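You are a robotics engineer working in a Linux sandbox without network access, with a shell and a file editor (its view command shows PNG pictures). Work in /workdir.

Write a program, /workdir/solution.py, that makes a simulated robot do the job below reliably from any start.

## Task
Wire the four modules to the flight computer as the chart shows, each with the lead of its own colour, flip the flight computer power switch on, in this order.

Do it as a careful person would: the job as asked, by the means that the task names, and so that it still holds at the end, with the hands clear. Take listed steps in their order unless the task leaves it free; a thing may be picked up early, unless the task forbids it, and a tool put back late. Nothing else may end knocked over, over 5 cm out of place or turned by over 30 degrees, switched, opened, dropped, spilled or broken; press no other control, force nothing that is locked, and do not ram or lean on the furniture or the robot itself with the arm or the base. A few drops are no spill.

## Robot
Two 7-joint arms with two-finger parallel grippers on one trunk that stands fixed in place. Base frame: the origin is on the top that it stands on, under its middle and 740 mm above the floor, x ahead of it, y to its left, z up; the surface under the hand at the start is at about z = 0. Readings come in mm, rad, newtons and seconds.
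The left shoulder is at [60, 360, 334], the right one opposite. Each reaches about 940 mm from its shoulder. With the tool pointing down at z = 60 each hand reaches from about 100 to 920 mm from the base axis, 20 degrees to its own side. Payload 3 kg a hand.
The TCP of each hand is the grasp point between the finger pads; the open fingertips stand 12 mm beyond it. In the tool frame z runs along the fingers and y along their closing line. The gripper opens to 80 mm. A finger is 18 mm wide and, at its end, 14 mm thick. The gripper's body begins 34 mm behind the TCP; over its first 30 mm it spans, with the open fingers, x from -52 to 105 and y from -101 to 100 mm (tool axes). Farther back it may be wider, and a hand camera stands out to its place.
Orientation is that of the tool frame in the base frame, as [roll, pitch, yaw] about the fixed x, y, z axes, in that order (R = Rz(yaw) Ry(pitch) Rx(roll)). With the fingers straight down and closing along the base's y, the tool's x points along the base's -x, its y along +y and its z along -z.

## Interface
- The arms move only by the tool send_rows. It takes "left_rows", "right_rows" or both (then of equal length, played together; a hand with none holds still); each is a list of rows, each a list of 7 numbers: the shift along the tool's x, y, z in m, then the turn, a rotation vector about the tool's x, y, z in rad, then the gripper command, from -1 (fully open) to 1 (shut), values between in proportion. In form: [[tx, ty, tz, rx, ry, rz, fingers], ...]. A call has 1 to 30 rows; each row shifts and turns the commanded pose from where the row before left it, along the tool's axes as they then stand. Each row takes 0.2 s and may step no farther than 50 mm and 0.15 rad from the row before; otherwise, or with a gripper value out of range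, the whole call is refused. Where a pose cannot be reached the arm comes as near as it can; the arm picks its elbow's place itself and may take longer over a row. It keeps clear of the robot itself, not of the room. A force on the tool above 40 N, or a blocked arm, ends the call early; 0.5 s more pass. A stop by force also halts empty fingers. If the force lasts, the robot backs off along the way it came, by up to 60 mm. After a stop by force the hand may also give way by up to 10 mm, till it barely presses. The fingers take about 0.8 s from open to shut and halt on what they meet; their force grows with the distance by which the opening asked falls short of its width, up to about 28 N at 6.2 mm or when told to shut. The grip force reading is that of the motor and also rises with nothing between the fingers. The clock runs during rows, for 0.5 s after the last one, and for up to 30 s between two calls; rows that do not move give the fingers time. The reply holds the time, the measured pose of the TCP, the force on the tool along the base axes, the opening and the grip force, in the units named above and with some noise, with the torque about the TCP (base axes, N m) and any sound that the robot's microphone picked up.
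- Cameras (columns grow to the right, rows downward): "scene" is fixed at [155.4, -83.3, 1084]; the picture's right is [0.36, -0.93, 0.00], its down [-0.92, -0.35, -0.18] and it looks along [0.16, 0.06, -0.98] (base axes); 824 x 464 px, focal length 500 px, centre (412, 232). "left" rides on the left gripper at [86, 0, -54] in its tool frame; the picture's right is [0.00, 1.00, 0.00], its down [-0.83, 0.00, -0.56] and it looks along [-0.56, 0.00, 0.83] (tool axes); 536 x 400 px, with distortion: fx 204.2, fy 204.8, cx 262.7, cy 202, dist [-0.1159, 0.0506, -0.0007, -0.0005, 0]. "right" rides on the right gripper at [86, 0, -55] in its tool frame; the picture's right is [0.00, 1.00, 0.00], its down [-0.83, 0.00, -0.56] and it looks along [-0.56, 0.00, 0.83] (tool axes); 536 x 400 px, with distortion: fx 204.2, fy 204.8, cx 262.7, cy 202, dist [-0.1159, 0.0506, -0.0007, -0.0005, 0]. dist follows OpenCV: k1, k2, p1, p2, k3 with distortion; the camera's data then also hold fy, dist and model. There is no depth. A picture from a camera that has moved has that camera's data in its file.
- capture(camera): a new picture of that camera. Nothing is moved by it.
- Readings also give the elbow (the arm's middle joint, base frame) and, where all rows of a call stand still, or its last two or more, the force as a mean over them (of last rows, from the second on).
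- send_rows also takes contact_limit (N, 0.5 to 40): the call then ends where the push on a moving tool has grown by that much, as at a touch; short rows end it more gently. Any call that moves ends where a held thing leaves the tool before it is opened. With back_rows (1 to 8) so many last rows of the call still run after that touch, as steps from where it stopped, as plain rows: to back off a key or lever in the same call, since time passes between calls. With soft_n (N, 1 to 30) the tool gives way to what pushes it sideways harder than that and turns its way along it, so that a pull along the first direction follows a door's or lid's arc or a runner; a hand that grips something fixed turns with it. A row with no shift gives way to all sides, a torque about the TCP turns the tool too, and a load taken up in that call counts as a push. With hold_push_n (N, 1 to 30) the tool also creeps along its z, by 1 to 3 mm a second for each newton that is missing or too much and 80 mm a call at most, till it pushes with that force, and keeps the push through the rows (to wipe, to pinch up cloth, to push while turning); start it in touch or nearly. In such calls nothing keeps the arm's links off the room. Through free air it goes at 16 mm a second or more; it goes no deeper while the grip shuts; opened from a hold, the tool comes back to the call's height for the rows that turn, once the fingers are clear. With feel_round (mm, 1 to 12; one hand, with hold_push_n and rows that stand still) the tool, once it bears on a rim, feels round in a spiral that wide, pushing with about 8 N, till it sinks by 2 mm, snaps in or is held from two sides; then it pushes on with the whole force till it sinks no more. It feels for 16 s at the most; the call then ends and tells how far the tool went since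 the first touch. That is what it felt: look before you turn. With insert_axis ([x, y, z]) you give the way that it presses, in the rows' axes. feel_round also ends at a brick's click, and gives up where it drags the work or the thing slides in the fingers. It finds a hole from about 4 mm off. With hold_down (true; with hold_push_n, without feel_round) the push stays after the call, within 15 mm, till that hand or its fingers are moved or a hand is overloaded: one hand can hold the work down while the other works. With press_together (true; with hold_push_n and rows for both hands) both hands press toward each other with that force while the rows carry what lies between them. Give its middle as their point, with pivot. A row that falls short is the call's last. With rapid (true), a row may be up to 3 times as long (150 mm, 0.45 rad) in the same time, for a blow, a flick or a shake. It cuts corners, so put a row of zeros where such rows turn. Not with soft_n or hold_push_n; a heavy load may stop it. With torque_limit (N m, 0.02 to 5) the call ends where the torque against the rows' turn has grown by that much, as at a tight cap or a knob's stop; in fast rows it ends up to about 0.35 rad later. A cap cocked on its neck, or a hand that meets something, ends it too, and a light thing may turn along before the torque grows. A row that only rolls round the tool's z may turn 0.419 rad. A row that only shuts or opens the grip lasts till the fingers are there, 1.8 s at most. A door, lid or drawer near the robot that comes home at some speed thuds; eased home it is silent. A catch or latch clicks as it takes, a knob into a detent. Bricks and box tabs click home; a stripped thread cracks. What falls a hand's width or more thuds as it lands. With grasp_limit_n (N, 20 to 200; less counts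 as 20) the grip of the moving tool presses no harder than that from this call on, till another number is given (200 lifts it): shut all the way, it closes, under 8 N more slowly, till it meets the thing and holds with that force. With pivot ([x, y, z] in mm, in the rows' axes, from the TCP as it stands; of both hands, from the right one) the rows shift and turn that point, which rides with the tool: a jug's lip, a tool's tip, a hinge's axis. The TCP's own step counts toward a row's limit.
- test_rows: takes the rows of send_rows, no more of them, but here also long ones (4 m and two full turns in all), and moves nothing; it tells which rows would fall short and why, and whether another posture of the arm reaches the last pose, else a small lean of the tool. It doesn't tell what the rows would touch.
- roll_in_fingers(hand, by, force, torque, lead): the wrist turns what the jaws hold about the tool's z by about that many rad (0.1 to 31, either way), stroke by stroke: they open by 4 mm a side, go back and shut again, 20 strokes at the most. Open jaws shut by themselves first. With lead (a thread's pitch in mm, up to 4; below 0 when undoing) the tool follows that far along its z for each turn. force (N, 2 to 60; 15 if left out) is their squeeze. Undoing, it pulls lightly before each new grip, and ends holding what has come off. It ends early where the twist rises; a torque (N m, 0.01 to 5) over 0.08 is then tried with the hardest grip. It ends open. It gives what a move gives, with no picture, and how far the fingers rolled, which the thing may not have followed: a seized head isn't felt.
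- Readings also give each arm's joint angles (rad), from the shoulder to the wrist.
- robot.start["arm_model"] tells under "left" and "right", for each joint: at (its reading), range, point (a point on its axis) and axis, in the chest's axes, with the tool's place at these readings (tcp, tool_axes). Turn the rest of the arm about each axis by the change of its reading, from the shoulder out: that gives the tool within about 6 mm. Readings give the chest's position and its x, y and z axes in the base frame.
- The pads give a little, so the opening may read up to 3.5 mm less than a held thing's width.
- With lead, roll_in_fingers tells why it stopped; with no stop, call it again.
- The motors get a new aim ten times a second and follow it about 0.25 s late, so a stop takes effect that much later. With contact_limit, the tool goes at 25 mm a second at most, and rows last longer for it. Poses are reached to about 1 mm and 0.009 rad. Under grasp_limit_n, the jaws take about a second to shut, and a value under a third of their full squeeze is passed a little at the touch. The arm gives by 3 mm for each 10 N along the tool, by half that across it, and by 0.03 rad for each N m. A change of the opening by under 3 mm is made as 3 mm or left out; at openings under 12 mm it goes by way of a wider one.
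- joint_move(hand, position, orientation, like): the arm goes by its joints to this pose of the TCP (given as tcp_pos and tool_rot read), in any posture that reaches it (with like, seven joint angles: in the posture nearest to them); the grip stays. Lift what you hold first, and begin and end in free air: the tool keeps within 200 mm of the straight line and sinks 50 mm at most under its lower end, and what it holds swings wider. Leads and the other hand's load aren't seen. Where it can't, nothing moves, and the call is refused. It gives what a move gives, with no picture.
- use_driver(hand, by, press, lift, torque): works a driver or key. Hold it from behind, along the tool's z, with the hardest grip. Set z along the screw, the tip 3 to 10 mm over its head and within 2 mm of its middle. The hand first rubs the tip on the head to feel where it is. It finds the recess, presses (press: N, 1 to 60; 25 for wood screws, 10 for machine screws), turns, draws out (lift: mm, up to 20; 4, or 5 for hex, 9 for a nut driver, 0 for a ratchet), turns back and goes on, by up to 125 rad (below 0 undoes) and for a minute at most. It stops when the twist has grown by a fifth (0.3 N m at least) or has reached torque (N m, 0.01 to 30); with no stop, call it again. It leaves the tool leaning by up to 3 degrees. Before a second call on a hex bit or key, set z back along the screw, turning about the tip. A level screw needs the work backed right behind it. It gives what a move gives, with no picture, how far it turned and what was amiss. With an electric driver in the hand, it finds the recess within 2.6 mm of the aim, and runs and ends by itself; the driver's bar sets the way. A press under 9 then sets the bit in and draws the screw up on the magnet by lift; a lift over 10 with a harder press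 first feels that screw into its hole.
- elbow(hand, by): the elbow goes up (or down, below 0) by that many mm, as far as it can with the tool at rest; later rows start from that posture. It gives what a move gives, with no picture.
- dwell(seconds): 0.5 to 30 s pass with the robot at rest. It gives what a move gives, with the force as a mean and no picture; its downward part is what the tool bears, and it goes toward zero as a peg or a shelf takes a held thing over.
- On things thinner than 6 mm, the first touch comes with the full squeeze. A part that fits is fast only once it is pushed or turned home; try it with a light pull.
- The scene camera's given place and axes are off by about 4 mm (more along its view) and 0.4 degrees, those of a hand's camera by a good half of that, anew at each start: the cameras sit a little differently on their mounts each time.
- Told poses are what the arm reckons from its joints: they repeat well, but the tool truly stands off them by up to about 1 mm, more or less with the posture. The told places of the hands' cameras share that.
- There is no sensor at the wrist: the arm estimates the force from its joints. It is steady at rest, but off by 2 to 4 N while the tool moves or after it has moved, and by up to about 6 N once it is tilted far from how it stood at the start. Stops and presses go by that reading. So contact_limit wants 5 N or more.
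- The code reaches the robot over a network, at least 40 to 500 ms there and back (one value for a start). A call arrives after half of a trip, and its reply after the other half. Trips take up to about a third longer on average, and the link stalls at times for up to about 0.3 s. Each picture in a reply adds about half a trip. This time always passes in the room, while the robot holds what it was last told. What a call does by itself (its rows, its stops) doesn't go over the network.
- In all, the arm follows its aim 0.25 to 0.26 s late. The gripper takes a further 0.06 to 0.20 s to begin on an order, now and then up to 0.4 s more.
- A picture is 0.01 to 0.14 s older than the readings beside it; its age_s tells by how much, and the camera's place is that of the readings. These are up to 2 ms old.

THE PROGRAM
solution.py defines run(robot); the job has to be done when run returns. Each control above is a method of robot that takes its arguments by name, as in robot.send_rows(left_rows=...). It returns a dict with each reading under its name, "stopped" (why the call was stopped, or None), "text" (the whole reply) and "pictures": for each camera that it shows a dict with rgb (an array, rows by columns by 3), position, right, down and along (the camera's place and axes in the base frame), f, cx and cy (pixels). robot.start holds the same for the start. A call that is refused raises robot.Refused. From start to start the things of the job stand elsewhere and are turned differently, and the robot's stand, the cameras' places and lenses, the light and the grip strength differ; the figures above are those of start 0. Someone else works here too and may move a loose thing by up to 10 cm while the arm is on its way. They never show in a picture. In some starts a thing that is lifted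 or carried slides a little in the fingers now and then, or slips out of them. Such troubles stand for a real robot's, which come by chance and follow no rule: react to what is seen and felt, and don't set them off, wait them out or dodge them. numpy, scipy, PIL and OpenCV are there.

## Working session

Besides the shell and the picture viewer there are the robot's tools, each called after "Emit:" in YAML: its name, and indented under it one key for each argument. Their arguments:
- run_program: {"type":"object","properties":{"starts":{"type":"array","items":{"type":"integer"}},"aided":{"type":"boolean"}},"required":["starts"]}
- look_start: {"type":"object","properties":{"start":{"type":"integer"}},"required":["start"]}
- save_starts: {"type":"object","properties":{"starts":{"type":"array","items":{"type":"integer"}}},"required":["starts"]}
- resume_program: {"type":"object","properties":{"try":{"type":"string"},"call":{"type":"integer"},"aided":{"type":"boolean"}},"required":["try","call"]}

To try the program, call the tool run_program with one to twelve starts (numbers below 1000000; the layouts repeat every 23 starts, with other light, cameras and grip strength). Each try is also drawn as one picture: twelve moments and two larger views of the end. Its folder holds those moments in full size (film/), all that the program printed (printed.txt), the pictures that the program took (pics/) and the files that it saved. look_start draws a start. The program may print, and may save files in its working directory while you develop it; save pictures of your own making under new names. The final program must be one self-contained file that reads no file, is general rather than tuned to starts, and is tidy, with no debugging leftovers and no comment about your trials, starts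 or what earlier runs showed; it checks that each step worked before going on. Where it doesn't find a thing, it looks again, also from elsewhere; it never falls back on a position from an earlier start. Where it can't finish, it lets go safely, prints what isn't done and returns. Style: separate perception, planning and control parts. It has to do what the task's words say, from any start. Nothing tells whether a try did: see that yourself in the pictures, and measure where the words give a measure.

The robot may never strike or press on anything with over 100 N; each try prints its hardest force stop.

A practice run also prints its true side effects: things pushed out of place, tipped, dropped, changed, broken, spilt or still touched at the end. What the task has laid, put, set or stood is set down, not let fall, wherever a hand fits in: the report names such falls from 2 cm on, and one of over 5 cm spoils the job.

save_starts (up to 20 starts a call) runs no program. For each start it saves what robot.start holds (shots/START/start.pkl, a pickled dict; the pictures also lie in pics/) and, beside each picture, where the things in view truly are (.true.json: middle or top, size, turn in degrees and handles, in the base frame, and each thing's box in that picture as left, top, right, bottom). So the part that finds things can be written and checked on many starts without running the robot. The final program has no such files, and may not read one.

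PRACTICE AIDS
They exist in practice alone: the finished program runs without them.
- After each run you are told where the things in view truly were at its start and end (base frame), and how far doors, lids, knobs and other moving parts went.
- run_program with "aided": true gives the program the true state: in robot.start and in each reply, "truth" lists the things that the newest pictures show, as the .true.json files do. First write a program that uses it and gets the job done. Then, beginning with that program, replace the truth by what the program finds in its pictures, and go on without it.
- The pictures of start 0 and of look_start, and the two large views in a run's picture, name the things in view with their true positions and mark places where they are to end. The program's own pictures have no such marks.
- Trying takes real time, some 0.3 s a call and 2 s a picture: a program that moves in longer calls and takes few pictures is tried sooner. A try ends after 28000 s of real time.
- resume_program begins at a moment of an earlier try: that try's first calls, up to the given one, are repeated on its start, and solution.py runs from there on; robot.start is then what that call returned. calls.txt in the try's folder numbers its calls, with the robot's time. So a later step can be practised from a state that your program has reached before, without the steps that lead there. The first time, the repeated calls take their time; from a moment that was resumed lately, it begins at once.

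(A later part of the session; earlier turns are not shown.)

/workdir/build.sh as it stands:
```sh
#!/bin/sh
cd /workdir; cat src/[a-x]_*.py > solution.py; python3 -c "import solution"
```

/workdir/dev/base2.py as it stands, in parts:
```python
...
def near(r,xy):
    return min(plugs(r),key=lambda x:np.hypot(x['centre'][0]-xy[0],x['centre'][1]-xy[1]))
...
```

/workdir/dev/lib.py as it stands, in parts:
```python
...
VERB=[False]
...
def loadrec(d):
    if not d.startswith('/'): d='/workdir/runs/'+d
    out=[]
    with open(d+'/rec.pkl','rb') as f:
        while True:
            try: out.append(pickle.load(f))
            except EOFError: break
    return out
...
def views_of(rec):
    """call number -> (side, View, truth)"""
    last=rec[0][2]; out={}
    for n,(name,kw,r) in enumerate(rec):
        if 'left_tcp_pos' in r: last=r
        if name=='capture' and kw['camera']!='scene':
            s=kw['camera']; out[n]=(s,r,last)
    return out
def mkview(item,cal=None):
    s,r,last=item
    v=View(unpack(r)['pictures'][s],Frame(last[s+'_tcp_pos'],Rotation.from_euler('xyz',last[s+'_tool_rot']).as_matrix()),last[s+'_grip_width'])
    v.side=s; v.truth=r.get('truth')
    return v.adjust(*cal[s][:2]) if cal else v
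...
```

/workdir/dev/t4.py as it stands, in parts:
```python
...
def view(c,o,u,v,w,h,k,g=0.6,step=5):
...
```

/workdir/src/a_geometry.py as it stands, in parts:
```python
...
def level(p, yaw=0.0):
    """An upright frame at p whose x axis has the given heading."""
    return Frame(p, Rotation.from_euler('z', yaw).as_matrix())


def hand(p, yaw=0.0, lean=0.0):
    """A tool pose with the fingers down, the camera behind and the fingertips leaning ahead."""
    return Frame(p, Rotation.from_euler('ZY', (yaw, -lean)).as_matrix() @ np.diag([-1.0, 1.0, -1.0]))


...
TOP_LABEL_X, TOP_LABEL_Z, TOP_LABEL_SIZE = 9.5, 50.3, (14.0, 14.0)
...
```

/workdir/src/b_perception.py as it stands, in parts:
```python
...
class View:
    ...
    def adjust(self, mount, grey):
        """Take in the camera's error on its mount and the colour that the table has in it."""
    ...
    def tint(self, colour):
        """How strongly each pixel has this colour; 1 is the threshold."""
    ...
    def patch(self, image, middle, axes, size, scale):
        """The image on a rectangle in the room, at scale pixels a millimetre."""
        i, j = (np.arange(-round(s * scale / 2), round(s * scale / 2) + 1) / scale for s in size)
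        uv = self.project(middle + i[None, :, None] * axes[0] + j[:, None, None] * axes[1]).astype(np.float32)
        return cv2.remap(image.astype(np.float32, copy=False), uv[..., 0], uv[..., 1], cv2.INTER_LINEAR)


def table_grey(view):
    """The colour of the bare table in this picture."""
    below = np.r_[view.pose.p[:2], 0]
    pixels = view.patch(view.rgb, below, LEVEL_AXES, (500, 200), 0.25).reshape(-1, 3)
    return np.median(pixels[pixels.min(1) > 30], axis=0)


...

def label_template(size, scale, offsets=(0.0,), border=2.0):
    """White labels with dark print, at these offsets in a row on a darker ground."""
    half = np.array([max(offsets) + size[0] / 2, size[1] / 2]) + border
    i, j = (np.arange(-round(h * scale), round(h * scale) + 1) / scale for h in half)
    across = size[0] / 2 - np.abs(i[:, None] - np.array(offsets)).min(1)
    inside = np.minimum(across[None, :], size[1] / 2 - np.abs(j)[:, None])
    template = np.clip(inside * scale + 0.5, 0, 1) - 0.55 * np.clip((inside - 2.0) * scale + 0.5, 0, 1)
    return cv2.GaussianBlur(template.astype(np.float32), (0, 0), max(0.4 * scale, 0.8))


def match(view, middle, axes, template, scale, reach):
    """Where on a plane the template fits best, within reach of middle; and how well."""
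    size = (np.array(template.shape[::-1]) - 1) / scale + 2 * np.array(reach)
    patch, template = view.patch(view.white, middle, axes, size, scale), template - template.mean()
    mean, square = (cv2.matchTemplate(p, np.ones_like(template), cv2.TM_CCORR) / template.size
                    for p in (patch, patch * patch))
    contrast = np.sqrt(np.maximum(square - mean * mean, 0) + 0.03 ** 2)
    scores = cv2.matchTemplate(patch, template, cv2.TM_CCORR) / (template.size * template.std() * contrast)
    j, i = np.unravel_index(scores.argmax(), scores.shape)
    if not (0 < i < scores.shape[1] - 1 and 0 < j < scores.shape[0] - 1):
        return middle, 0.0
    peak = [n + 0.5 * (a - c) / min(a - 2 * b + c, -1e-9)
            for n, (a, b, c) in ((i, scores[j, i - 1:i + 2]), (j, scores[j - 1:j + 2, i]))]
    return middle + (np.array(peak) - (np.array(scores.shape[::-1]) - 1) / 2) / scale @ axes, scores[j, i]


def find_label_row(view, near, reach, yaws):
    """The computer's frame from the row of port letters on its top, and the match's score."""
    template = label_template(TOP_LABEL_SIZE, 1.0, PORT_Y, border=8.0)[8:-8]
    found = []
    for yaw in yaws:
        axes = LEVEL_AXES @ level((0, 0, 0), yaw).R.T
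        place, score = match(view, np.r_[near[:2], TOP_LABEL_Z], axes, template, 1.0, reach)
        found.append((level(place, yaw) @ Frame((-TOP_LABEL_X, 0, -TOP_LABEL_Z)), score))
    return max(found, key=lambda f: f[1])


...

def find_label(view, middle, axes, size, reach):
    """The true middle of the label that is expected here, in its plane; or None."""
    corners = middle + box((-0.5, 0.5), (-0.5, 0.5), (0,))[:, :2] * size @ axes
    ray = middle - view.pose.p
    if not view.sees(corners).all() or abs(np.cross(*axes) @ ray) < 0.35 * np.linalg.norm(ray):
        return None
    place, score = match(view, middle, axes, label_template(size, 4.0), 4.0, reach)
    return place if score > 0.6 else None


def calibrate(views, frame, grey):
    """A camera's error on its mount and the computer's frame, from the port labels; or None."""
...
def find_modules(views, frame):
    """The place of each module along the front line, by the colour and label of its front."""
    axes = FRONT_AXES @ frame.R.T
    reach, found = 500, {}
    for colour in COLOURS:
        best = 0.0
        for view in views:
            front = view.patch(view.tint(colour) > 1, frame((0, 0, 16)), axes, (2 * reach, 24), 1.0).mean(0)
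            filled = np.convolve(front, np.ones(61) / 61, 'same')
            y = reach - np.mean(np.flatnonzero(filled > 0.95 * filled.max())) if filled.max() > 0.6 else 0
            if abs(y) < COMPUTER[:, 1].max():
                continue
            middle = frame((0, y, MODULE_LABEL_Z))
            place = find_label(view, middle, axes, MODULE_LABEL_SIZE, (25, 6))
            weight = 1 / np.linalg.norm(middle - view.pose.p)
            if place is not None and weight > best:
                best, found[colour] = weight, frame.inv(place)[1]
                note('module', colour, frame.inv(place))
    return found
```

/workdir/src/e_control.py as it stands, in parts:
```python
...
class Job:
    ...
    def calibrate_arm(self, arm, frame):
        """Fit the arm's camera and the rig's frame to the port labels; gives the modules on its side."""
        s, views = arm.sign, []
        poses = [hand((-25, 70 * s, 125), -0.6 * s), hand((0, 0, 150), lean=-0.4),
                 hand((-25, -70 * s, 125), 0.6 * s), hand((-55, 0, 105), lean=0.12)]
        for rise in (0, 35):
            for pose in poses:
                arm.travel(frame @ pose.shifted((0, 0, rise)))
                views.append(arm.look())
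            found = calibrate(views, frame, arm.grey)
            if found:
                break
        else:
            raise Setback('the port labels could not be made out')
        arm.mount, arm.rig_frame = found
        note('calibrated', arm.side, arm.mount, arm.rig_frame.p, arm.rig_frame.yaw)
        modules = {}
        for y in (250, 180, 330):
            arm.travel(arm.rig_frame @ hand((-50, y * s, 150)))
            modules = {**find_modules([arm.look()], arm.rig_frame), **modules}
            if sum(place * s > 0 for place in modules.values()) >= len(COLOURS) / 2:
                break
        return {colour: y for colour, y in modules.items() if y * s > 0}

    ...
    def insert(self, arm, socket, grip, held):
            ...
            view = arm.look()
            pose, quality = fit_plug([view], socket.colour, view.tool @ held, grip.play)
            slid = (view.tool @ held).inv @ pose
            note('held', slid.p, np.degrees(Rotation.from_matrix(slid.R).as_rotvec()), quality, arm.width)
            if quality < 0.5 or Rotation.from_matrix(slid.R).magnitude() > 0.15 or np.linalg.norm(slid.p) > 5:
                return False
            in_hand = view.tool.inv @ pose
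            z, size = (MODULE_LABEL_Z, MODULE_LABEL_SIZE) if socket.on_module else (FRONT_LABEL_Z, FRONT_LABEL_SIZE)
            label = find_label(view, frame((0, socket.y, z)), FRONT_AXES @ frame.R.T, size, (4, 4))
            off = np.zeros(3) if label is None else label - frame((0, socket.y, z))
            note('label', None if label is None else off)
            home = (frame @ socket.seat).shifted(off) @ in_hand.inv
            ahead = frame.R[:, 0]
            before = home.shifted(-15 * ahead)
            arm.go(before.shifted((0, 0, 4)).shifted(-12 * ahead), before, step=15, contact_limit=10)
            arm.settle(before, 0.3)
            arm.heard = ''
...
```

View /workdir/v/a.png

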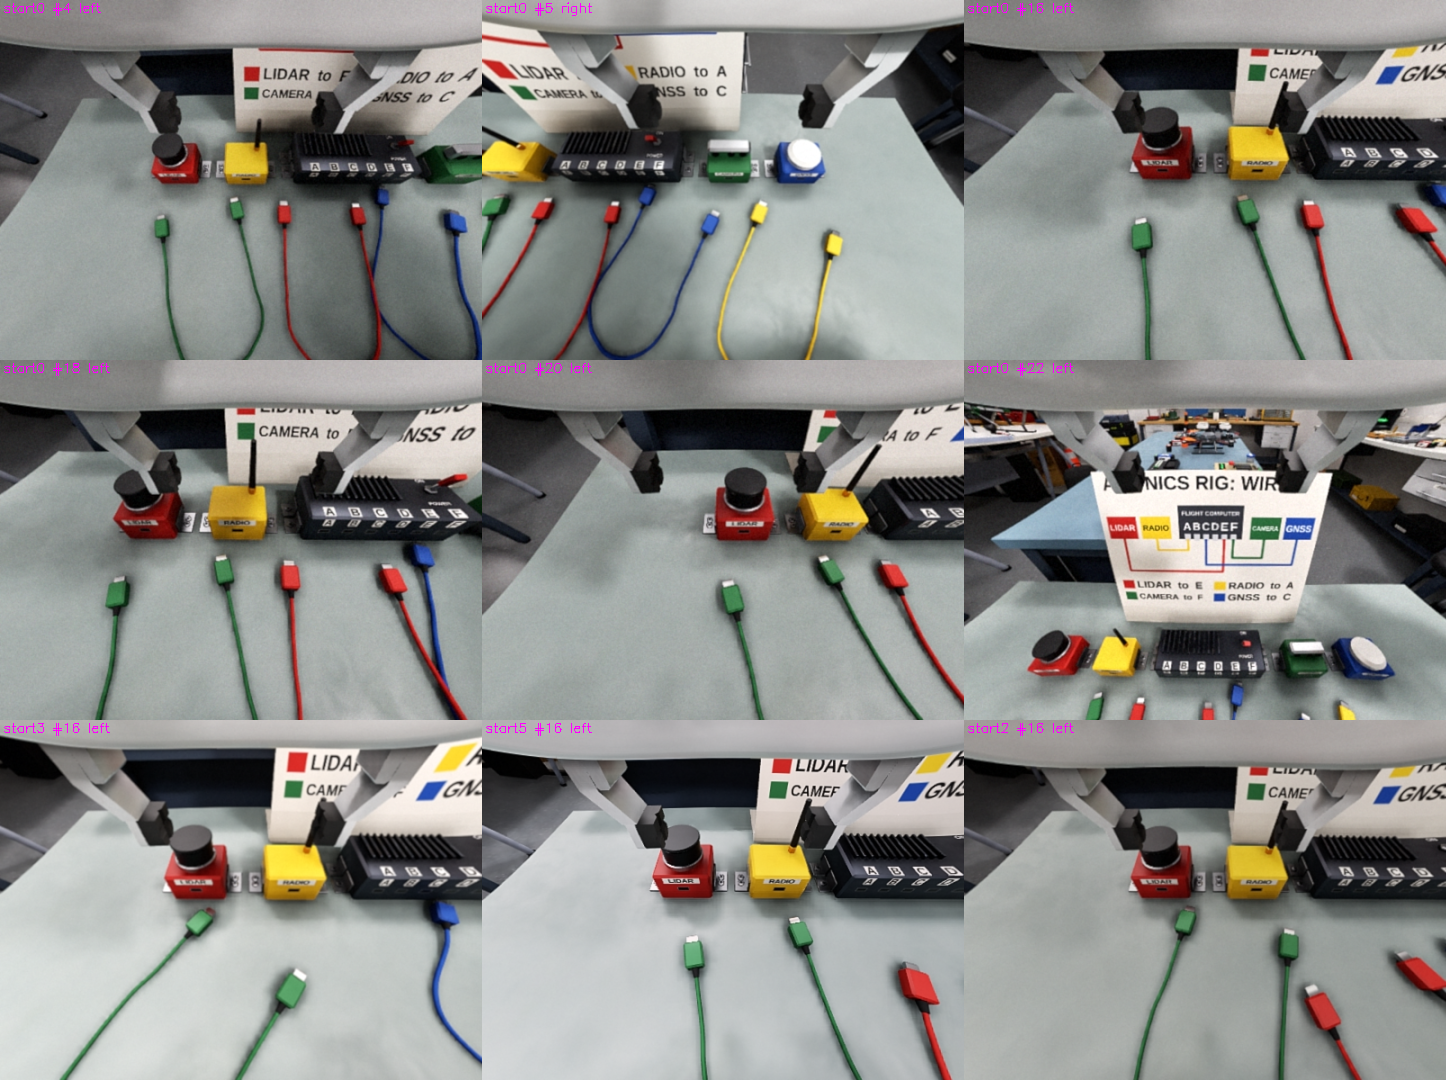

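```bash
cd /workdir; python3 - <<'E'
s=open('src/b_perception.py').read()
s=s.replace('''def label_template(size, scale, offsets=(0.0,), border=2.0):
    """White labels with dark print, at these offsets in a row on a darker ground."""''','''def label_template(size, scale, offsets=(0.0,), border=2.0, ink=0.55):
    """Light labels with some print, at these offsets in a row on a darker ground."""''')
s=s.replace("- 0.55 * np.clip((inside - 2.0)","- ink * np.clip((inside - 2.0)")
s=s.replace("def match(view, middle, axes, template, scale, reach):","def match(view, image, middle, axes, template, scale, reach):")
s=s.replace("patch, template = view.patch(view.white, middle","patch, template = view.patch(image, middle")
s=s.replace("match(view, np.r_[near[:2], TOP_LABEL_Z]","match(view, view.white, np.r_[near[:2], TOP_LABEL_Z]")
s=s.replace('''def find_label(view, middle, axes, size, reach):
    """The true middle of the label that is expected here, in its plane; or None."""''','''def find_label(view, middle, axes, size, reach, colour=None):
    """The true middle of the label that is expected here, on black or on a colour; or None."""''')
s=s.replace("""    place, score = match(view, middle, axes, label_template(size, 4.0), 4.0, reach)
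""","""    image, ink = (-np.minimum(view.tint(colour) / 3, 1), 0.0) if colour else (view.white, 0.55)
    place, score = match(view, image, middle, axes, label_template(size, 4.0, ink=ink), 4.0, reach)
""")
s=s.replace("MODULE_LABEL_SIZE, (25, 6))","MODULE_LABEL_SIZE, (25, 7), colour)")
open('src/b_perception.py','w').write(s)
s=open('src/e_control.py').read()
s=s.replace("FRONT_AXES @ frame.R.T, size, (4, 4))","FRONT_AXES @ frame.R.T, size, (4, 4), socket.colour if socket.on_module else None)")
s=s.replace("""        poses = [hand((-25, 70 * s, 125), -0.6 * s), hand((0, 0, 150), lean=-0.4),
                 hand((-25, -70 * s, 125), 0.6 * s), hand((-55, 0, 105), lean=0.12)]""","""        poses = [hand((-30, 90 * s, 150)), hand((-25, 10 * s, 125), -0.7 * s), hand((0, 0, 150), lean=-0.4),
                 hand((-25, -10 * s, 125), 0.7 * s), hand((-30, -90 * s, 150)), hand((-45, 0, 115), lean=0.12)]""")
s=s.replace("arm.rig_frame @ hand((-50, y * s, 150))","arm.rig_frame @ hand((-50, y * s, 140))")
s=s.replace("arm.mount, arm.rig_frame.p, arm.rig_frame.yaw)","arm.mount[:3], np.degrees(arm.mount[3:]), arm.rig_frame.p, np.degrees(arm.rig_frame.yaw))")
open('src/e_control.py','w').write(s)
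E
cat > dev/u4.py <<'E'
exec(open('/workdir/dev/lib.py').read())
VERB[0]=True
for k in (0,2,3,5):
    W=views_of(loadrec(f'016_start{k}'))
    g=table_grey(mkview(W[4])); vs=[mkview(W[n]) for n in (8,10,12,14)]
    m,f=calibrate(vs,level((455,0,0)),g); print(f.p,np.degrees(f.yaw))
    for n in (16,18): find_modules([mkview(W[n]).adjust(m,g)],f)
E
python3 dev/u4.py; ./build.sh
```

```text
    calib 30 0.060730628214585636
[455.04  -0.44  -0.56] 0.34408330661765696
    module red [  0.   309.13  40.97]
    module yellow [  0.   190.56  40.65]
    module red [  0.   308.67  39.9 ]
    module yellow [  0.   189.78  39.98]
    calib 30 0.05103334549056626
[454.08  -0.16  -0.6 ] -0.19784244462629713
    module red [  0.   310.41  38.35]
    module yellow [  0.   189.77  37.8 ]
    module red [  0.   310.54  38.06]
    module yellow [  0.   190.15  38.33]
    calib 31 0.06679371295724934
[455.24   0.94  -0.23] -0.18334774432833242
    module red [  0.   310.31  37.22]
    module yellow [  0.   189.29  37.47]
    module red [  0.   310.64  37.84]
    module yellow [  0.   189.84  37.81]
    calib 28 0.08405884958025922
[454.87  -0.25  -0.13] 0.21942878877288569
    module red [  0.   309.69  39.83]
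    module yellow [  0.   190.25  39.77]
    module red [ -0.   309.25  39.66]
    module yellow [  0.   190.    39.15]
```

```bash
cd /workdir && wc -l src/*.py && cat build.sh && cat src/a_geometry.py src/b_perception.py
```

```text
  112 src/a_geometry.py
  199 src/b_perception.py
  213 src/c_perception.py
  229 src/d_planning.py
  438 src/e_control.py
   37 src/x_debug.py
 1228 total
#!/bin/sh
cd /workdir; cat src/[a-x]_*.py > solution.py; python3 -c "import solution"
"""Wire the four modules to the flight computer as the chart shows, then switch it on.

Lengths are in mm and angles in rad.  Everything is found with the two hand cameras.
The file has four parts: geometry, perception, planning and control; run() is at its end.
"""
import itertools
from dataclasses import dataclass, replace

import cv2
import numpy as np
from scipy.ndimage import distance_transform_edt, map_coordinates
from scipy.optimize import least_squares
from scipy.sparse.csgraph import dijkstra
from scipy.spatial.distance import cdist
from scipy.spatial.transform import Rotation

# =============================================================================================
# Geometry: frames, and the dimensions of the hand and of the parts
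# =============================================================================================


class Frame:
    """A rigid pose.  Calling it maps points from its own axes to those of its parent."""

    def __init__(self, p=(0, 0, 0), R=np.eye(3)):
        self.p, self.R = np.array(p, float), np.array(R, float)

    def __call__(self, points):
        return np.asarray(points, float) @ self.R.T + self.p

    def __matmul__(self, other):
        return Frame(self(other.p), self.R @ other.R)

    @property
    def inv(self):
        return Frame(-self.R.T @ self.p, self.R.T)

    @property
    def yaw(self):
        return np.arctan2(self.R[1, 0], self.R[0, 0])

    def nudged(self, twist):
        """This pose shifted by twist[:3] and turned by twist[3:], both in its own axes."""
        return self @ Frame(twist[:3], Rotation.from_rotvec(twist[3:]).as_matrix())

    def shifted(self, by):
        """This pose shifted along its parent's axes."""
        return Frame(self.p + by, self.R)

    def at_height(self, z):
        return Frame((*self.p[:2], z), self.R)


def level(p, yaw=0.0):
    """An upright frame at p whose x axis has the given heading."""
    return Frame(p, Rotation.from_euler('z', yaw).as_matrix())


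def hand(p, yaw=0.0, lean=0.0):
    """A tool pose with the fingers down, the camera behind and the fingertips leaning ahead."""
    return Frame(p, Rotation.from_euler('ZY', (yaw, -lean)).as_matrix() @ np.diag([-1.0, 1.0, -1.0]))


def box(x, y, z):
    """The corners of a box, from its ranges along the axes."""
    return np.array(list(itertools.product(x, y, z)), float)


def wrap(angle):
    return (angle + np.pi) % (2 * np.pi) - np.pi


# The hand, in the tool frame.
FULL_OPENING = 80.0
FINGERTIP = 12.0                    # how far the fingertips stand beyond the TCP
FINGER_HALF_WIDTH = 9.0
FINGER_THICKNESS = 14.0
PALM = box((-31, 31), (-101, 101), (-100, -34))
HAND_FITTINGS = [box((-52, -31), (-35, 35), (-100, -40)), box((31, 105), (-22, 22), (-100, -46))]


def finger_parts(opening):
    """The corners of the convex pieces that make up both fingers."""
    w = opening / 2
    tip = box((-9, 9), (w, w + FINGER_THICKNESS), (-6, FINGERTIP))
    link = np.r_[box((-9, 9), (w + 4, w + 16), (-5,)), box((-12, 12), (w + 17, w + 37), (-25, -36))]
    return [part * (1, sign, 1) for part in (tip, link) for sign in (1, -1)]


# A plug, in a frame at the middle of its body with x toward its nose.
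PLUG_HALF = np.array([14.0, 10.0, 7.0])
PLUG_CHAMFER = 1.5
PLUG_BODY = np.concatenate([box(*np.outer(PLUG_HALF - PLUG_CHAMFER * (1 - axis), (-1, 1))) for axis in np.eye(3)])
NOSE_TIP = 23.0
BOOT_END = -24.0
PLUG_BOOT = np.r_[box((-14,), (-4, 4), (-4, 4)), box((BOOT_END,), (-3, 3), (-3, 3))]
CABLE_RADIUS = 2.0

# The rig, in a frame on the table under the middle of the computer's front, with x into it.
PORTS = 'ABCDEF'
PORT_Y = np.linspace(80.0, -80.0, len(PORTS))
SOCKET_Z = 24.0
COMPUTER = box((0, 78), (-101, 101), (0, 51))
COMPUTER_TOP = [box((29, 78), (-23, 90), (50, 60)), box((33, 67), (-78, -62), (50, 84))]    # fins, switch
FRONT_LABEL_Z, FRONT_LABEL_SIZE = 41.0, (13.0, 13.0)
TOP_LABEL_X, TOP_LABEL_Z, TOP_LABEL_SIZE = 9.5, 50.3, (14.0, 14.0)
MODULE_LABEL_Z, MODULE_LABEL_SIZE = 39.0, (44.0, 9.0)
MODULE = box((0, 58), (-35, 35), (0, 48))
MODULE_TOP = {'red': box((5, 54), (-25, 25), (48, 81)),          # lidar
              'yellow': box((39, 53), (-27, -13), (48, 128)),    # antenna
              'green': box((27, 49), (-32, 32), (48, 63)),       # camera
              'blue': box((3, 55), (-27, 27), (48, 63))}         # receiver


# =============================================================================================
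# Perception
# =============================================================================================

# Each colour's hue and its tolerance in degrees, and its least saturation; the table counts as grey.
COLOURS = {'red': (2, 20, 0.25), 'yellow': (42, 20, 0.27), 'green': (135, 38, 0.19), 'blue': (224, 25, 0.30)}
LEVEL_AXES = np.array([[0, -1.0, 0], [-1.0, 0, 0]])      # right and down on a level face
FRONT_AXES = np.array([[0, -1.0, 0], [0, 0, -1.0]])      # right and down on a front face


def sample(image, uv):
    """The image's values at pixel positions of any shape, 0 outside of it."""
    return map_coordinates(image.astype(np.float32, copy=False), [uv[..., 1], uv[..., 0]], order=1)


class View:
    """One picture of a hand camera, with the geometry to look up points of the room in it."""

    def __init__(self, picture, tool, opening):
        self.rgb = np.asarray(picture['rgb'])[..., :3].astype(np.float32)
        self.told = Frame(picture['position'], np.transpose([picture[k] for k in ('right', 'down', 'along')]))
        self.focal = np.array([picture['f'], picture.get('fy', picture['f'])])
        self.centre = np.array([picture['cx'], picture['cy']])
        self.distortion = np.array(picture.get('dist', np.zeros(5)), float)
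        self.tool, self.opening = tool, opening
        self.adjust(np.zeros(6), np.full(3, 170.0))

    def adjust(self, mount, grey):
        """Take in the camera's error on its mount and the colour that the table has in it."""
        self.pose = self.told.nudged(mount)
        self.image = self.rgb / grey.astype(np.float32)
        self.white = self.image.min(2)
        self.hsv = cv2.cvtColor(cv2.GaussianBlur(self.image, (0, 0), 0.6), cv2.COLOR_RGB2HSV)
        self.tints = {}
        palm = np.linspace(PALM[5], PALM[7], 15)
        self.blocked = self.cover([self.tool(part) for part in finger_parts(self.opening)])
        edge = self.project(self.tool(palm))
        self.blocked |= np.arange(len(self.rgb))[:, None] > np.interp(np.arange(self.rgb.shape[1]), *edge.T) - 4
        return self

    def project(self, points, pose=None):
        q = (pose or self.pose).inv(points)
        depth = np.maximum(q[..., 2], 1e-3)
        x, y = np.clip(q[..., 0] / depth, -2.5, 2.5), np.clip(q[..., 1] / depth, -2.5, 2.5)
        k1, k2, p1, p2, k3 = self.distortion
        r2 = x * x + y * y
        gain = 1 + r2 * (k1 + r2 * (k2 + r2 * k3))
        xy = np.stack([x * gain + 2 * p1 * x * y + p2 * (r2 + 2 * x * x),
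                       y * gain + p1 * (r2 + 2 * y * y) + 2 * p2 * x * y], -1)
        return xy * self.focal + self.centre

    def cover(self, solids, margin=1):
        """The pixels that these convex solids cover."""
        mask = np.zeros(self.rgb.shape[:2], np.uint8)
        for corners in solids:
            points = np.concatenate([corners] + [(corners[:, None] * t + corners * (1 - t)).reshape(-1, 3)
                                                 for t in (0.25, 0.5)])
            cv2.fillConvexPoly(mask, cv2.convexHull(np.round(self.project(points)).astype(np.int32)), 1)
        return cv2.dilate(mask, np.ones((2 * margin + 1,) * 2, np.uint8)) > 0

    def sees(self, points):
        """Which of the points lie in the picture and are not behind the hand."""
        return sample(~self.blocked, self.project(points)) > 0.99

    def tint(self, colour):
        """How strongly each pixel has this colour; 1 is the threshold."""
        if colour not in self.tints:
            hue, tolerance, least = COLOURS[colour]
            off = np.abs((self.hsv[..., 0] - hue + 180) % 360 - 180)
            value = self.hsv[..., 2]
            fit = np.clip((tolerance - off) / 8 + 0.5, 0, 1)
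            self.tints[colour] = fit * self.hsv[..., 1] * value / (value + 0.1) / least
        return self.tints[colour]

    def patch(self, image, middle, axes, size, scale):
        """The image on a rectangle in the room, at scale pixels a millimetre."""
        i, j = (np.arange(-round(s * scale / 2), round(s * scale / 2) + 1) / scale for s in size)
        uv = self.project(middle + i[None, :, None] * axes[0] + j[:, None, None] * axes[1]).astype(np.float32)
        return cv2.remap(image.astype(np.float32, copy=False), uv[..., 0], uv[..., 1], cv2.INTER_LINEAR)


def table_grey(view):
    """The colour of the bare table in this picture."""
    below = np.r_[view.pose.p[:2], 0]
    pixels = view.patch(view.rgb, below, LEVEL_AXES, (500, 200), 0.25).reshape(-1, 3)
    return np.median(pixels[pixels.min(1) > 30], axis=0)


# --------------------------------------------------------------------------------- the rig

def label_template(size, scale, offsets=(0.0,), border=2.0, ink=0.55):
    """Light labels with some print, at these offsets in a row on a darker ground."""
    half = np.array([max(offsets) + size[0] / 2, size[1] / 2]) + border
    i, j = (np.arange(-round(h * scale), round(h * scale) + 1) / scale for h in half)
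    across = size[0] / 2 - np.abs(i[:, None] - np.array(offsets)).min(1)
    inside = np.minimum(across[None, :], size[1] / 2 - np.abs(j)[:, None])
    template = np.clip(inside * scale + 0.5, 0, 1) - ink * np.clip((inside - 2.0) * scale + 0.5, 0, 1)
    return cv2.GaussianBlur(template.astype(np.float32), (0, 0), max(0.4 * scale, 0.8))


def match(view, image, middle, axes, template, scale, reach):
    """Where on a plane the template fits best, within reach of middle; and how well."""
    size = (np.array(template.shape[::-1]) - 1) / scale + 2 * np.array(reach)
    patch, template = view.patch(image, middle, axes, size, scale), template - template.mean()
    mean, square = (cv2.matchTemplate(p, np.ones_like(template), cv2.TM_CCORR) / template.size
                    for p in (patch, patch * patch))
    contrast = np.sqrt(np.maximum(square - mean * mean, 0) + 0.03 ** 2)
    scores = cv2.matchTemplate(patch, template, cv2.TM_CCORR) / (template.size * template.std() * contrast)
    j, i = np.unravel_index(scores.argmax(), scores.shape)
    if not (0 < i < scores.shape[1] - 1 and 0 < j < scores.shape[0] - 1):
        return middle, 0.0
    peak = [n + 0.5 * (a - c) / min(a - 2 * b + c, -1e-9)
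            for n, (a, b, c) in ((i, scores[j, i - 1:i + 2]), (j, scores[j - 1:j + 2, i]))]
    return middle + (np.array(peak) - (np.array(scores.shape[::-1]) - 1) / 2) / scale @ axes, scores[j, i]


def find_label_row(view, near, reach, yaws):
    """The computer's frame from the row of port letters on its top, and the match's score."""
    template = label_template(TOP_LABEL_SIZE, 1.0, PORT_Y, border=8.0)[8:-8]
    found = []
    for yaw in yaws:
        axes = LEVEL_AXES @ level((0, 0, 0), yaw).R.T
        place, score = match(view, view.white, np.r_[near[:2], TOP_LABEL_Z], axes, template, 1.0, reach)
        found.append((level(place, yaw) @ Frame((-TOP_LABEL_X, 0, -TOP_LABEL_Z)), score))
    return max(found, key=lambda f: f[1])


def find_computer(views):
    """The computer's frame, roughly, or None."""
    found = [find_label_row(v, v.tool.p, (400, 250), np.radians(np.arange(-30, 31, 3))) for v in views]
    frame, score = max(found, key=lambda f: f[1])
    return frame if score > 0.62 else None


def find_label(view, middle, axes, size, reach, colour=None):
    """The true middle of the label that is expected here, on black or on a colour; or None."""
    corners = middle + box((-0.5, 0.5), (-0.5, 0.5), (0,))[:, :2] * size @ axes
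    ray = middle - view.pose.p
    if not view.sees(corners).all() or abs(np.cross(*axes) @ ray) < 0.35 * np.linalg.norm(ray):
        return None
    image, ink = (-np.minimum(view.tint(colour) / 3, 1), 0.0) if colour else (view.white, 0.55)
    place, score = match(view, image, middle, axes, label_template(size, 4.0, ink=ink), 4.0, reach)
    return place if score > 0.6 else None


def calibrate(views, frame, grey):
    """A camera's error on its mount and the computer's frame, from the port labels; or None."""
    labels = [((0, y, FRONT_LABEL_Z), FRONT_AXES, FRONT_LABEL_SIZE) for y in PORT_Y]
    labels += [((TOP_LABEL_X, y, TOP_LABEL_Z), LEVEL_AXES, TOP_LABEL_SIZE) for y in PORT_Y]
    spread = np.r_[[3.0] * 3, [0.006] * 3, 50.0, 50.0, 0.6, 0.1]
    x = np.zeros(10)

    def placed(x):
        return level(frame.p * (1, 1, 0) + x[6:9], frame.yaw + x[9])

    def misses(x):
        pixels = [v.project(placed(x)(point), v.told.nudged(x[:6])) - uv for v, point, uv in seen]
        return np.r_[np.ravel(pixels), 0.2 * x / spread]

    for first in (True, False, False):
        seen = []
        for view in views:
            view.adjust(x[:6], grey)
            guess = placed(x)
            if first:
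                guess = find_label_row(view, guess((TOP_LABEL_X, 0, 0)), (15, 15), [guess.yaw])[0]
            for point, axes, size in labels[len(PORT_Y) * first:]:
                place = find_label(view, guess(point), axes @ guess.R.T, size, (4, 4))
                if place is not None:
                    seen.append((view, point, view.project(place)))
        if len({id(view) for view, _, _ in seen}) < 3:
            return None
        fit = least_squares(misses, x, loss='soft_l1', f_scale=0.3, x_scale=spread)
        x = fit.x
    note('calib', len(seen), np.median(np.abs(fit.fun[:-10])))
    return (x[:6], placed(x)) if np.median(np.abs(fit.fun[:-10])) < 0.4 else None


def find_modules(views, frame):
    """The place of each module along the front line, by the colour and label of its front."""
    axes = FRONT_AXES @ frame.R.T
    reach, found = 500, {}
    for colour in COLOURS:
        best = 0.0
        for view in views:
            front = view.patch(view.tint(colour) > 1, frame((0, 0, 16)), axes, (2 * reach, 24), 1.0).mean(0)
            filled = np.convolve(front, np.ones(61) / 61, 'same')
            y = reach - np.mean(np.flatnonzero(filled > 0.95 * filled.max())) if filled.max() > 0.6 else 0
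            if abs(y) < COMPUTER[:, 1].max():
                continue
            middle = frame((0, y, MODULE_LABEL_Z))
            place = find_label(view, middle, axes, MODULE_LABEL_SIZE, (25, 7), colour)
            weight = 1 / np.linalg.norm(middle - view.pose.p)
            if place is not None and weight > best:
                best, found[colour] = weight, frame.inv(place)[1]
                note('module', colour, frame.inv(place))
    return found
```

```bash
cd /workdir && cat src/c_perception.py
```

```text
def read_chart(view, frame):
    """The port of each colour, from the lines under the computer's box on the chart; or None."""
    axes = np.array([[0, -1.0, 0], [-0.3, 0, -0.954]]) @ frame.R.T
    flat = lambda image: view.patch(image, frame((185, 0, 230)), axes, (640, 360), 2.0)
    value = flat(view.hsv[..., 2])
    paper = cv2.dilate(cv2.blur(flat(view.white), (5, 5)), np.ones((121, 121), np.uint8))
    coloured = np.max([flat(view.tint(colour)) for colour in COLOURS], axis=0) > 1.4
    dark = ((value < 0.55 * paper) & ~coloured).astype(np.uint8)
    _, _, stats, _ = cv2.connectedComponentsWithStats(cv2.morphologyEx(dark, cv2.MORPH_OPEN, np.ones((3, 3))))
    for left, top, width, height, area in stats[1:]:
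        if not (120 < width < 460 and 1.5 < width / height < 3.5 and area > 0.5 * width * height):
            continue
        band = np.s_[top + height + round(0.03 * width):top + height + round(0.12 * width), left:left + width]
        places = {}
        for colour in COLOURS:
            line = flat(view.tint(colour))[band].sum(0) / (0.09 * width)
            if line.max() > 0.6:
                across = np.median(np.flatnonzero(line > 0.6 * line.max())) / width
                places[colour] = (across - 0.5) / 0.147 + (len(PORTS) - 1) / 2
        note('chart', {c: round(float(p), 2) for c, p in places.items()})
        ports = {colour: round(p) for colour, p in places.items() if abs(p - round(p)) < 0.35}
        if len(set(ports.values()) & set(range(len(PORTS)))) == len(COLOURS):
            return ports
    return None


# ------------------------------------------------------------------------------------ plugs

def outline_marks(view, colour, pose, body, reach):
    """Points of a plug's outline, its normals in the picture, and where the picture has the edge."""
    corners = view.project(pose(body))
    hull = cv2.convexHull(corners.astype(np.float32), returnPoints=False).ravel()
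    points, normals = [], []
    for a, b in zip(hull, np.roll(hull, -1)):
        side = corners[b] - corners[a]
        count = round(np.linalg.norm(body[b] - body[a]) / 2)
        if np.linalg.norm(side) > 2 and count > 1:
            normal = np.array([side[1], -side[0]]) / np.linalg.norm(side)
            points += [body[a] + (body[b] - body[a]) * (k + 0.5) / count for k in range(count)]
            normals += [normal * np.sign(normal @ (corners[a] - corners.mean(0)))] * count
    points, normals = np.reshape(points, (-1, 3)), np.reshape(normals, (-1, 2))
    uv = view.project(pose(points))
    shown = sample(~(view.blocked | view.cover([pose(PLUG_BOOT)])), uv) > 0.99
    points, normals, uv = points[shown], normals[shown], uv[shown]

    steps = np.arange(-reach - 2, reach + 2.01, 0.25)
    profile = sample(view.tint(colour), uv[:, None] + steps[None, :, None] * normals[:, None])
    sums = np.cumsum(profile, axis=1)
    inner, outer = (sums[:, 8:-8] - sums[:, :-16]) / 8, (sums[:, 15:-1] - sums[:, 7:-9]) / 8
    best = (inner - outer - 0.4 * (steps[8:-8] / reach) ** 2).argmax(1)
    rows = np.arange(len(uv))
    found = (inner[rows, best] > 1.1) & (outer[rows, best] < 0.62 * inner[rows, best])
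    return points, normals, np.where(found, (uv * normals).sum(1) + steps[8:-8][best], np.nan)


def fit_plug(views, colour, guess, spread, body=PLUG_BODY):
    """A plug's pose from its outline, and the share of the outline that agrees with it.

    spread tells how far each of the six parts of the pose may be expected to lie from the guess."""
    spread, twist = np.array(spread, float), np.zeros(6)

    def gaps(twist):
        pose = guess.nudged(twist)
        return np.concatenate([(view.project(pose(points)) * normals).sum(1) - edges
                               for view, (points, normals, edges) in zip(views, marks)])

    for reach in (7, 4, 2, 2):
        marks = [outline_marks(view, colour, guess.nudged(twist), body, reach) for view in views]
        if np.isfinite(gaps(twist)).sum() < 5:
            return guess, 0.0
        robust = lambda t: np.arctan(np.nan_to_num(gaps(t)) * 2 / reach) * reach / 2
        twist = least_squares(lambda t: np.r_[robust(t), t / spread], twist, x_scale=spread, max_nfev=12).x
    return guess.nudged(twist), np.mean(np.abs(np.nan_to_num(gaps(twist), nan=9)) < 1.0)


def plug_heading(view, colour, middle):
    """The heading of a plug, from its shape and from the black boot and the cable behind it."""
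    yaws = np.radians(np.arange(0, 360, 6))
    poses = [level(middle, yaw) for yaw in yaws]
    look = lambda image, points: sample(image, view.project(np.array([pose(points) for pose in poses]))).mean(1)
    own = np.minimum(view.tint(colour), 1.5) / 1.5
    black = np.clip(1 - view.hsv[..., 2] / np.median(look(view.hsv[..., 2], [(0, 25, 0)])), 0, 1) * (1 - own)
    score = (look(own, box((-11, 11), (-7, 7), (6,))) - look(own, box((-8, 0, 8), (-15, 15), (0,)))
             + 1.5 * look(black, box((-21, -18), (0,), (1,))) + look(own, box((-28, -32), (0,), (-1,))))
    return yaws[score.argmax()]


@dataclass
class Plug:
    pose: Frame
    quality: float
    on_side: bool = False


LYING = (20, 20, 0.7, 0.03, 0.04, 0.5)


def measure_plug(views, colour, guess):
    """The plug that lies on the table about here, flat or on its side."""
    flat = Plug(*fit_plug(views, colour, level((*guess.p[:2], PLUG_HALF[2]), guess.yaw), LYING))
    if flat.quality > 0.85:
        return flat
    upright = level((*guess.p[:2], PLUG_HALF[1]), guess.yaw)
    side = Plug(*fit_plug(views, colour, upright, LYING, PLUG_BODY[:, [0, 2, 1]]), on_side=True)
    return side if side.quality > flat.quality + 0.1 else flat


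# ------------------------------------------------------------------------------------ leads

@dataclass
class Lead:
    """What shows of a lead: its cable from end to end, and the loose plug at either end, if seen."""
    cable: np.ndarray
    plugs: list


class TableMap:
    """The table from above, each place taken from the view that shows it best."""
    CELL = 1.5

    def __init__(self, views, solids, x_range, y_range):
        self.views = views
        self.corner = np.array([x_range[0], y_range[0]], float)
        x, y = np.meshgrid(np.arange(*x_range, self.CELL), np.arange(*y_range, self.CELL), indexing='ij')
        ground = np.stack([x, y, np.full_like(x, 4.0)], -1)
        self.tints = {colour: np.zeros(x.shape, np.float32) for colour in COLOURS}
        self.source, least = np.full(x.shape, -1), np.full(x.shape, np.inf)
        for index, view in enumerate(views):
            uv, ray = view.project(ground), ground - view.pose.p
            cost = (ray ** 2).sum(-1) / np.abs(ray[..., 2])
            better = (sample(~(view.blocked | view.cover(solids, 2)), uv) > 0.99) & (cost < least)
            self.source[better], least[better] = index, cost[better]
            for colour in COLOURS:
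                self.tints[colour][better] = sample(view.tint(colour), uv[better])
        self.masks = {colour: tint > 1 for colour, tint in self.tints.items()}
        disc = cv2.getStructuringElement(cv2.MORPH_ELLIPSE, (7, 7))
        self.thick = {colour: cv2.morphologyEx(mask.astype(np.uint8), cv2.MORPH_OPEN, disc)
                      for colour, mask in self.masks.items()}

    def cells(self, points):
        """Pixel positions in the map's arrays."""
        return ((np.asarray(points)[..., :2] - self.corner) / self.CELL)[..., ::-1]

    def places(self, mask):
        return np.argwhere(mask) * self.CELL + self.corner

    def distance_to(self, mask):
        """A function that tells how far points are from the nearest cell of the mask."""
        distances = distance_transform_edt(~mask) * self.CELL if mask.any() else np.full(mask.shape, 1e3)
        return lambda points: sample(distances, self.cells(points))

    def plugs(self, colour):
        """The plugs of this colour that lie in the open."""
        count, blobs, stats, middles = cv2.connectedComponentsWithStats(self.thick[colour])
        found = []
        for k in range(1, count):
            if 250 < stats[k, cv2.CC_STAT_AREA] * self.CELL ** 2 < 1500:
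                middle = np.r_[middles[k][::-1] * self.CELL + self.corner, PLUG_HALF[2]]
                view = self.views[np.bincount(self.source[blobs == k]).argmax()]
                middle += (view.pose.p - middle) * (1, 1, 0) * 3 / view.pose.p[2]
                found.append(measure_plug([view], colour, level(middle, plug_heading(view, colour, middle))))
        note('plugs', colour, [(p.pose.p.round(0).tolist(), round(np.degrees(p.pose.yaw)), round(float(p.quality), 2), p.on_side) for p in found])
        return sorted((plug for plug in found if plug.quality > 0.45), key=lambda plug: -plug.quality)

    def lead(self, colour, seats):
        """The lead of this colour, given the poses of those of its plugs that are home; or None."""
        plugs = self.plugs(colour)[:2 - len(seats)]
        ends = [pose((BOOT_END, 0, 0))[:2] for pose in seats + [plug.pose for plug in plugs]]
        tint = cv2.GaussianBlur(self.tints[colour], (0, 0), 1.0)
        ridge = (tint > 0.55) & (tint > 0.8 * cv2.dilate(tint, np.ones((5, 5), np.uint8)))
        places = self.places(ridge)
        for plug in plugs:
            places = places[(np.abs(plug.pose.inv(np.c_[places, np.zeros(len(places))])[:, :2]) > (22, 14)).any(1)]
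        if len(places) < 30:
            return None
        _, group = np.unique(np.floor(places / 4), axis=0, return_inverse=True)
        group = group.ravel()
        nodes = np.stack([np.bincount(group, axis) / np.bincount(group) for axis in places.T], 1)
        nodes = np.r_[np.reshape(ends, (-1, 2)), nodes]
        gaps = cdist(nodes, nodes)
        costs = np.where(gaps < 70, np.maximum(gaps, gaps ** 2 / 6), 0)

        def farthest(start):
            reach = dijkstra(np.where(gaps < 40, gaps, 0), indices=start)
            return int(np.where(np.isfinite(reach), reach, -1).argmax())

        first = 0 if ends else farthest(int((gaps < 60).sum(1).argmax()))
        last = 1 if len(ends) == 2 else farthest(first)
        before = dijkstra(costs, indices=first, return_predecessors=True)[1]
        if before[last] < 0:
            last, plugs = farthest(first), plugs[:max(0, 1 - len(seats))]
        path = [last]
        while path[-1] != first:
            path.append(before[path[-1]])
        return Lead(even_curve(nodes[path[::-1]]), ([None] * len(seats) + plugs + [None, None])[:2])


def even_curve(points, step=5.0):
    """A smoothed curve through the points, with even steps."""
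    along = np.r_[0, np.cumsum(np.linalg.norm(np.diff(points, axis=0), axis=1))]
    curve = np.stack([np.interp(np.arange(0, along[-1] + step / 2, step), along, axis) for axis in points.T], 1)
    curve[1:-1] = (curve[:-2] + curve[1:-1] + curve[2:]) / 3
    return curve


def find_switch(views, frame):
    """The middle of the switch's red cap on top of the computer, in the rig's frame; or None."""
    grid = np.stack(np.meshgrid(np.arange(15, 85.0), np.arange(-100, 100.0), np.arange(58, 92.0)), -1).reshape(-1, 3)
    for view in views:
        grid = grid[sample(view.tint('red'), view.project(frame(grid))) > 1.5]
    return grid.mean(0) if 300 < len(grid) < 9000 else None
```

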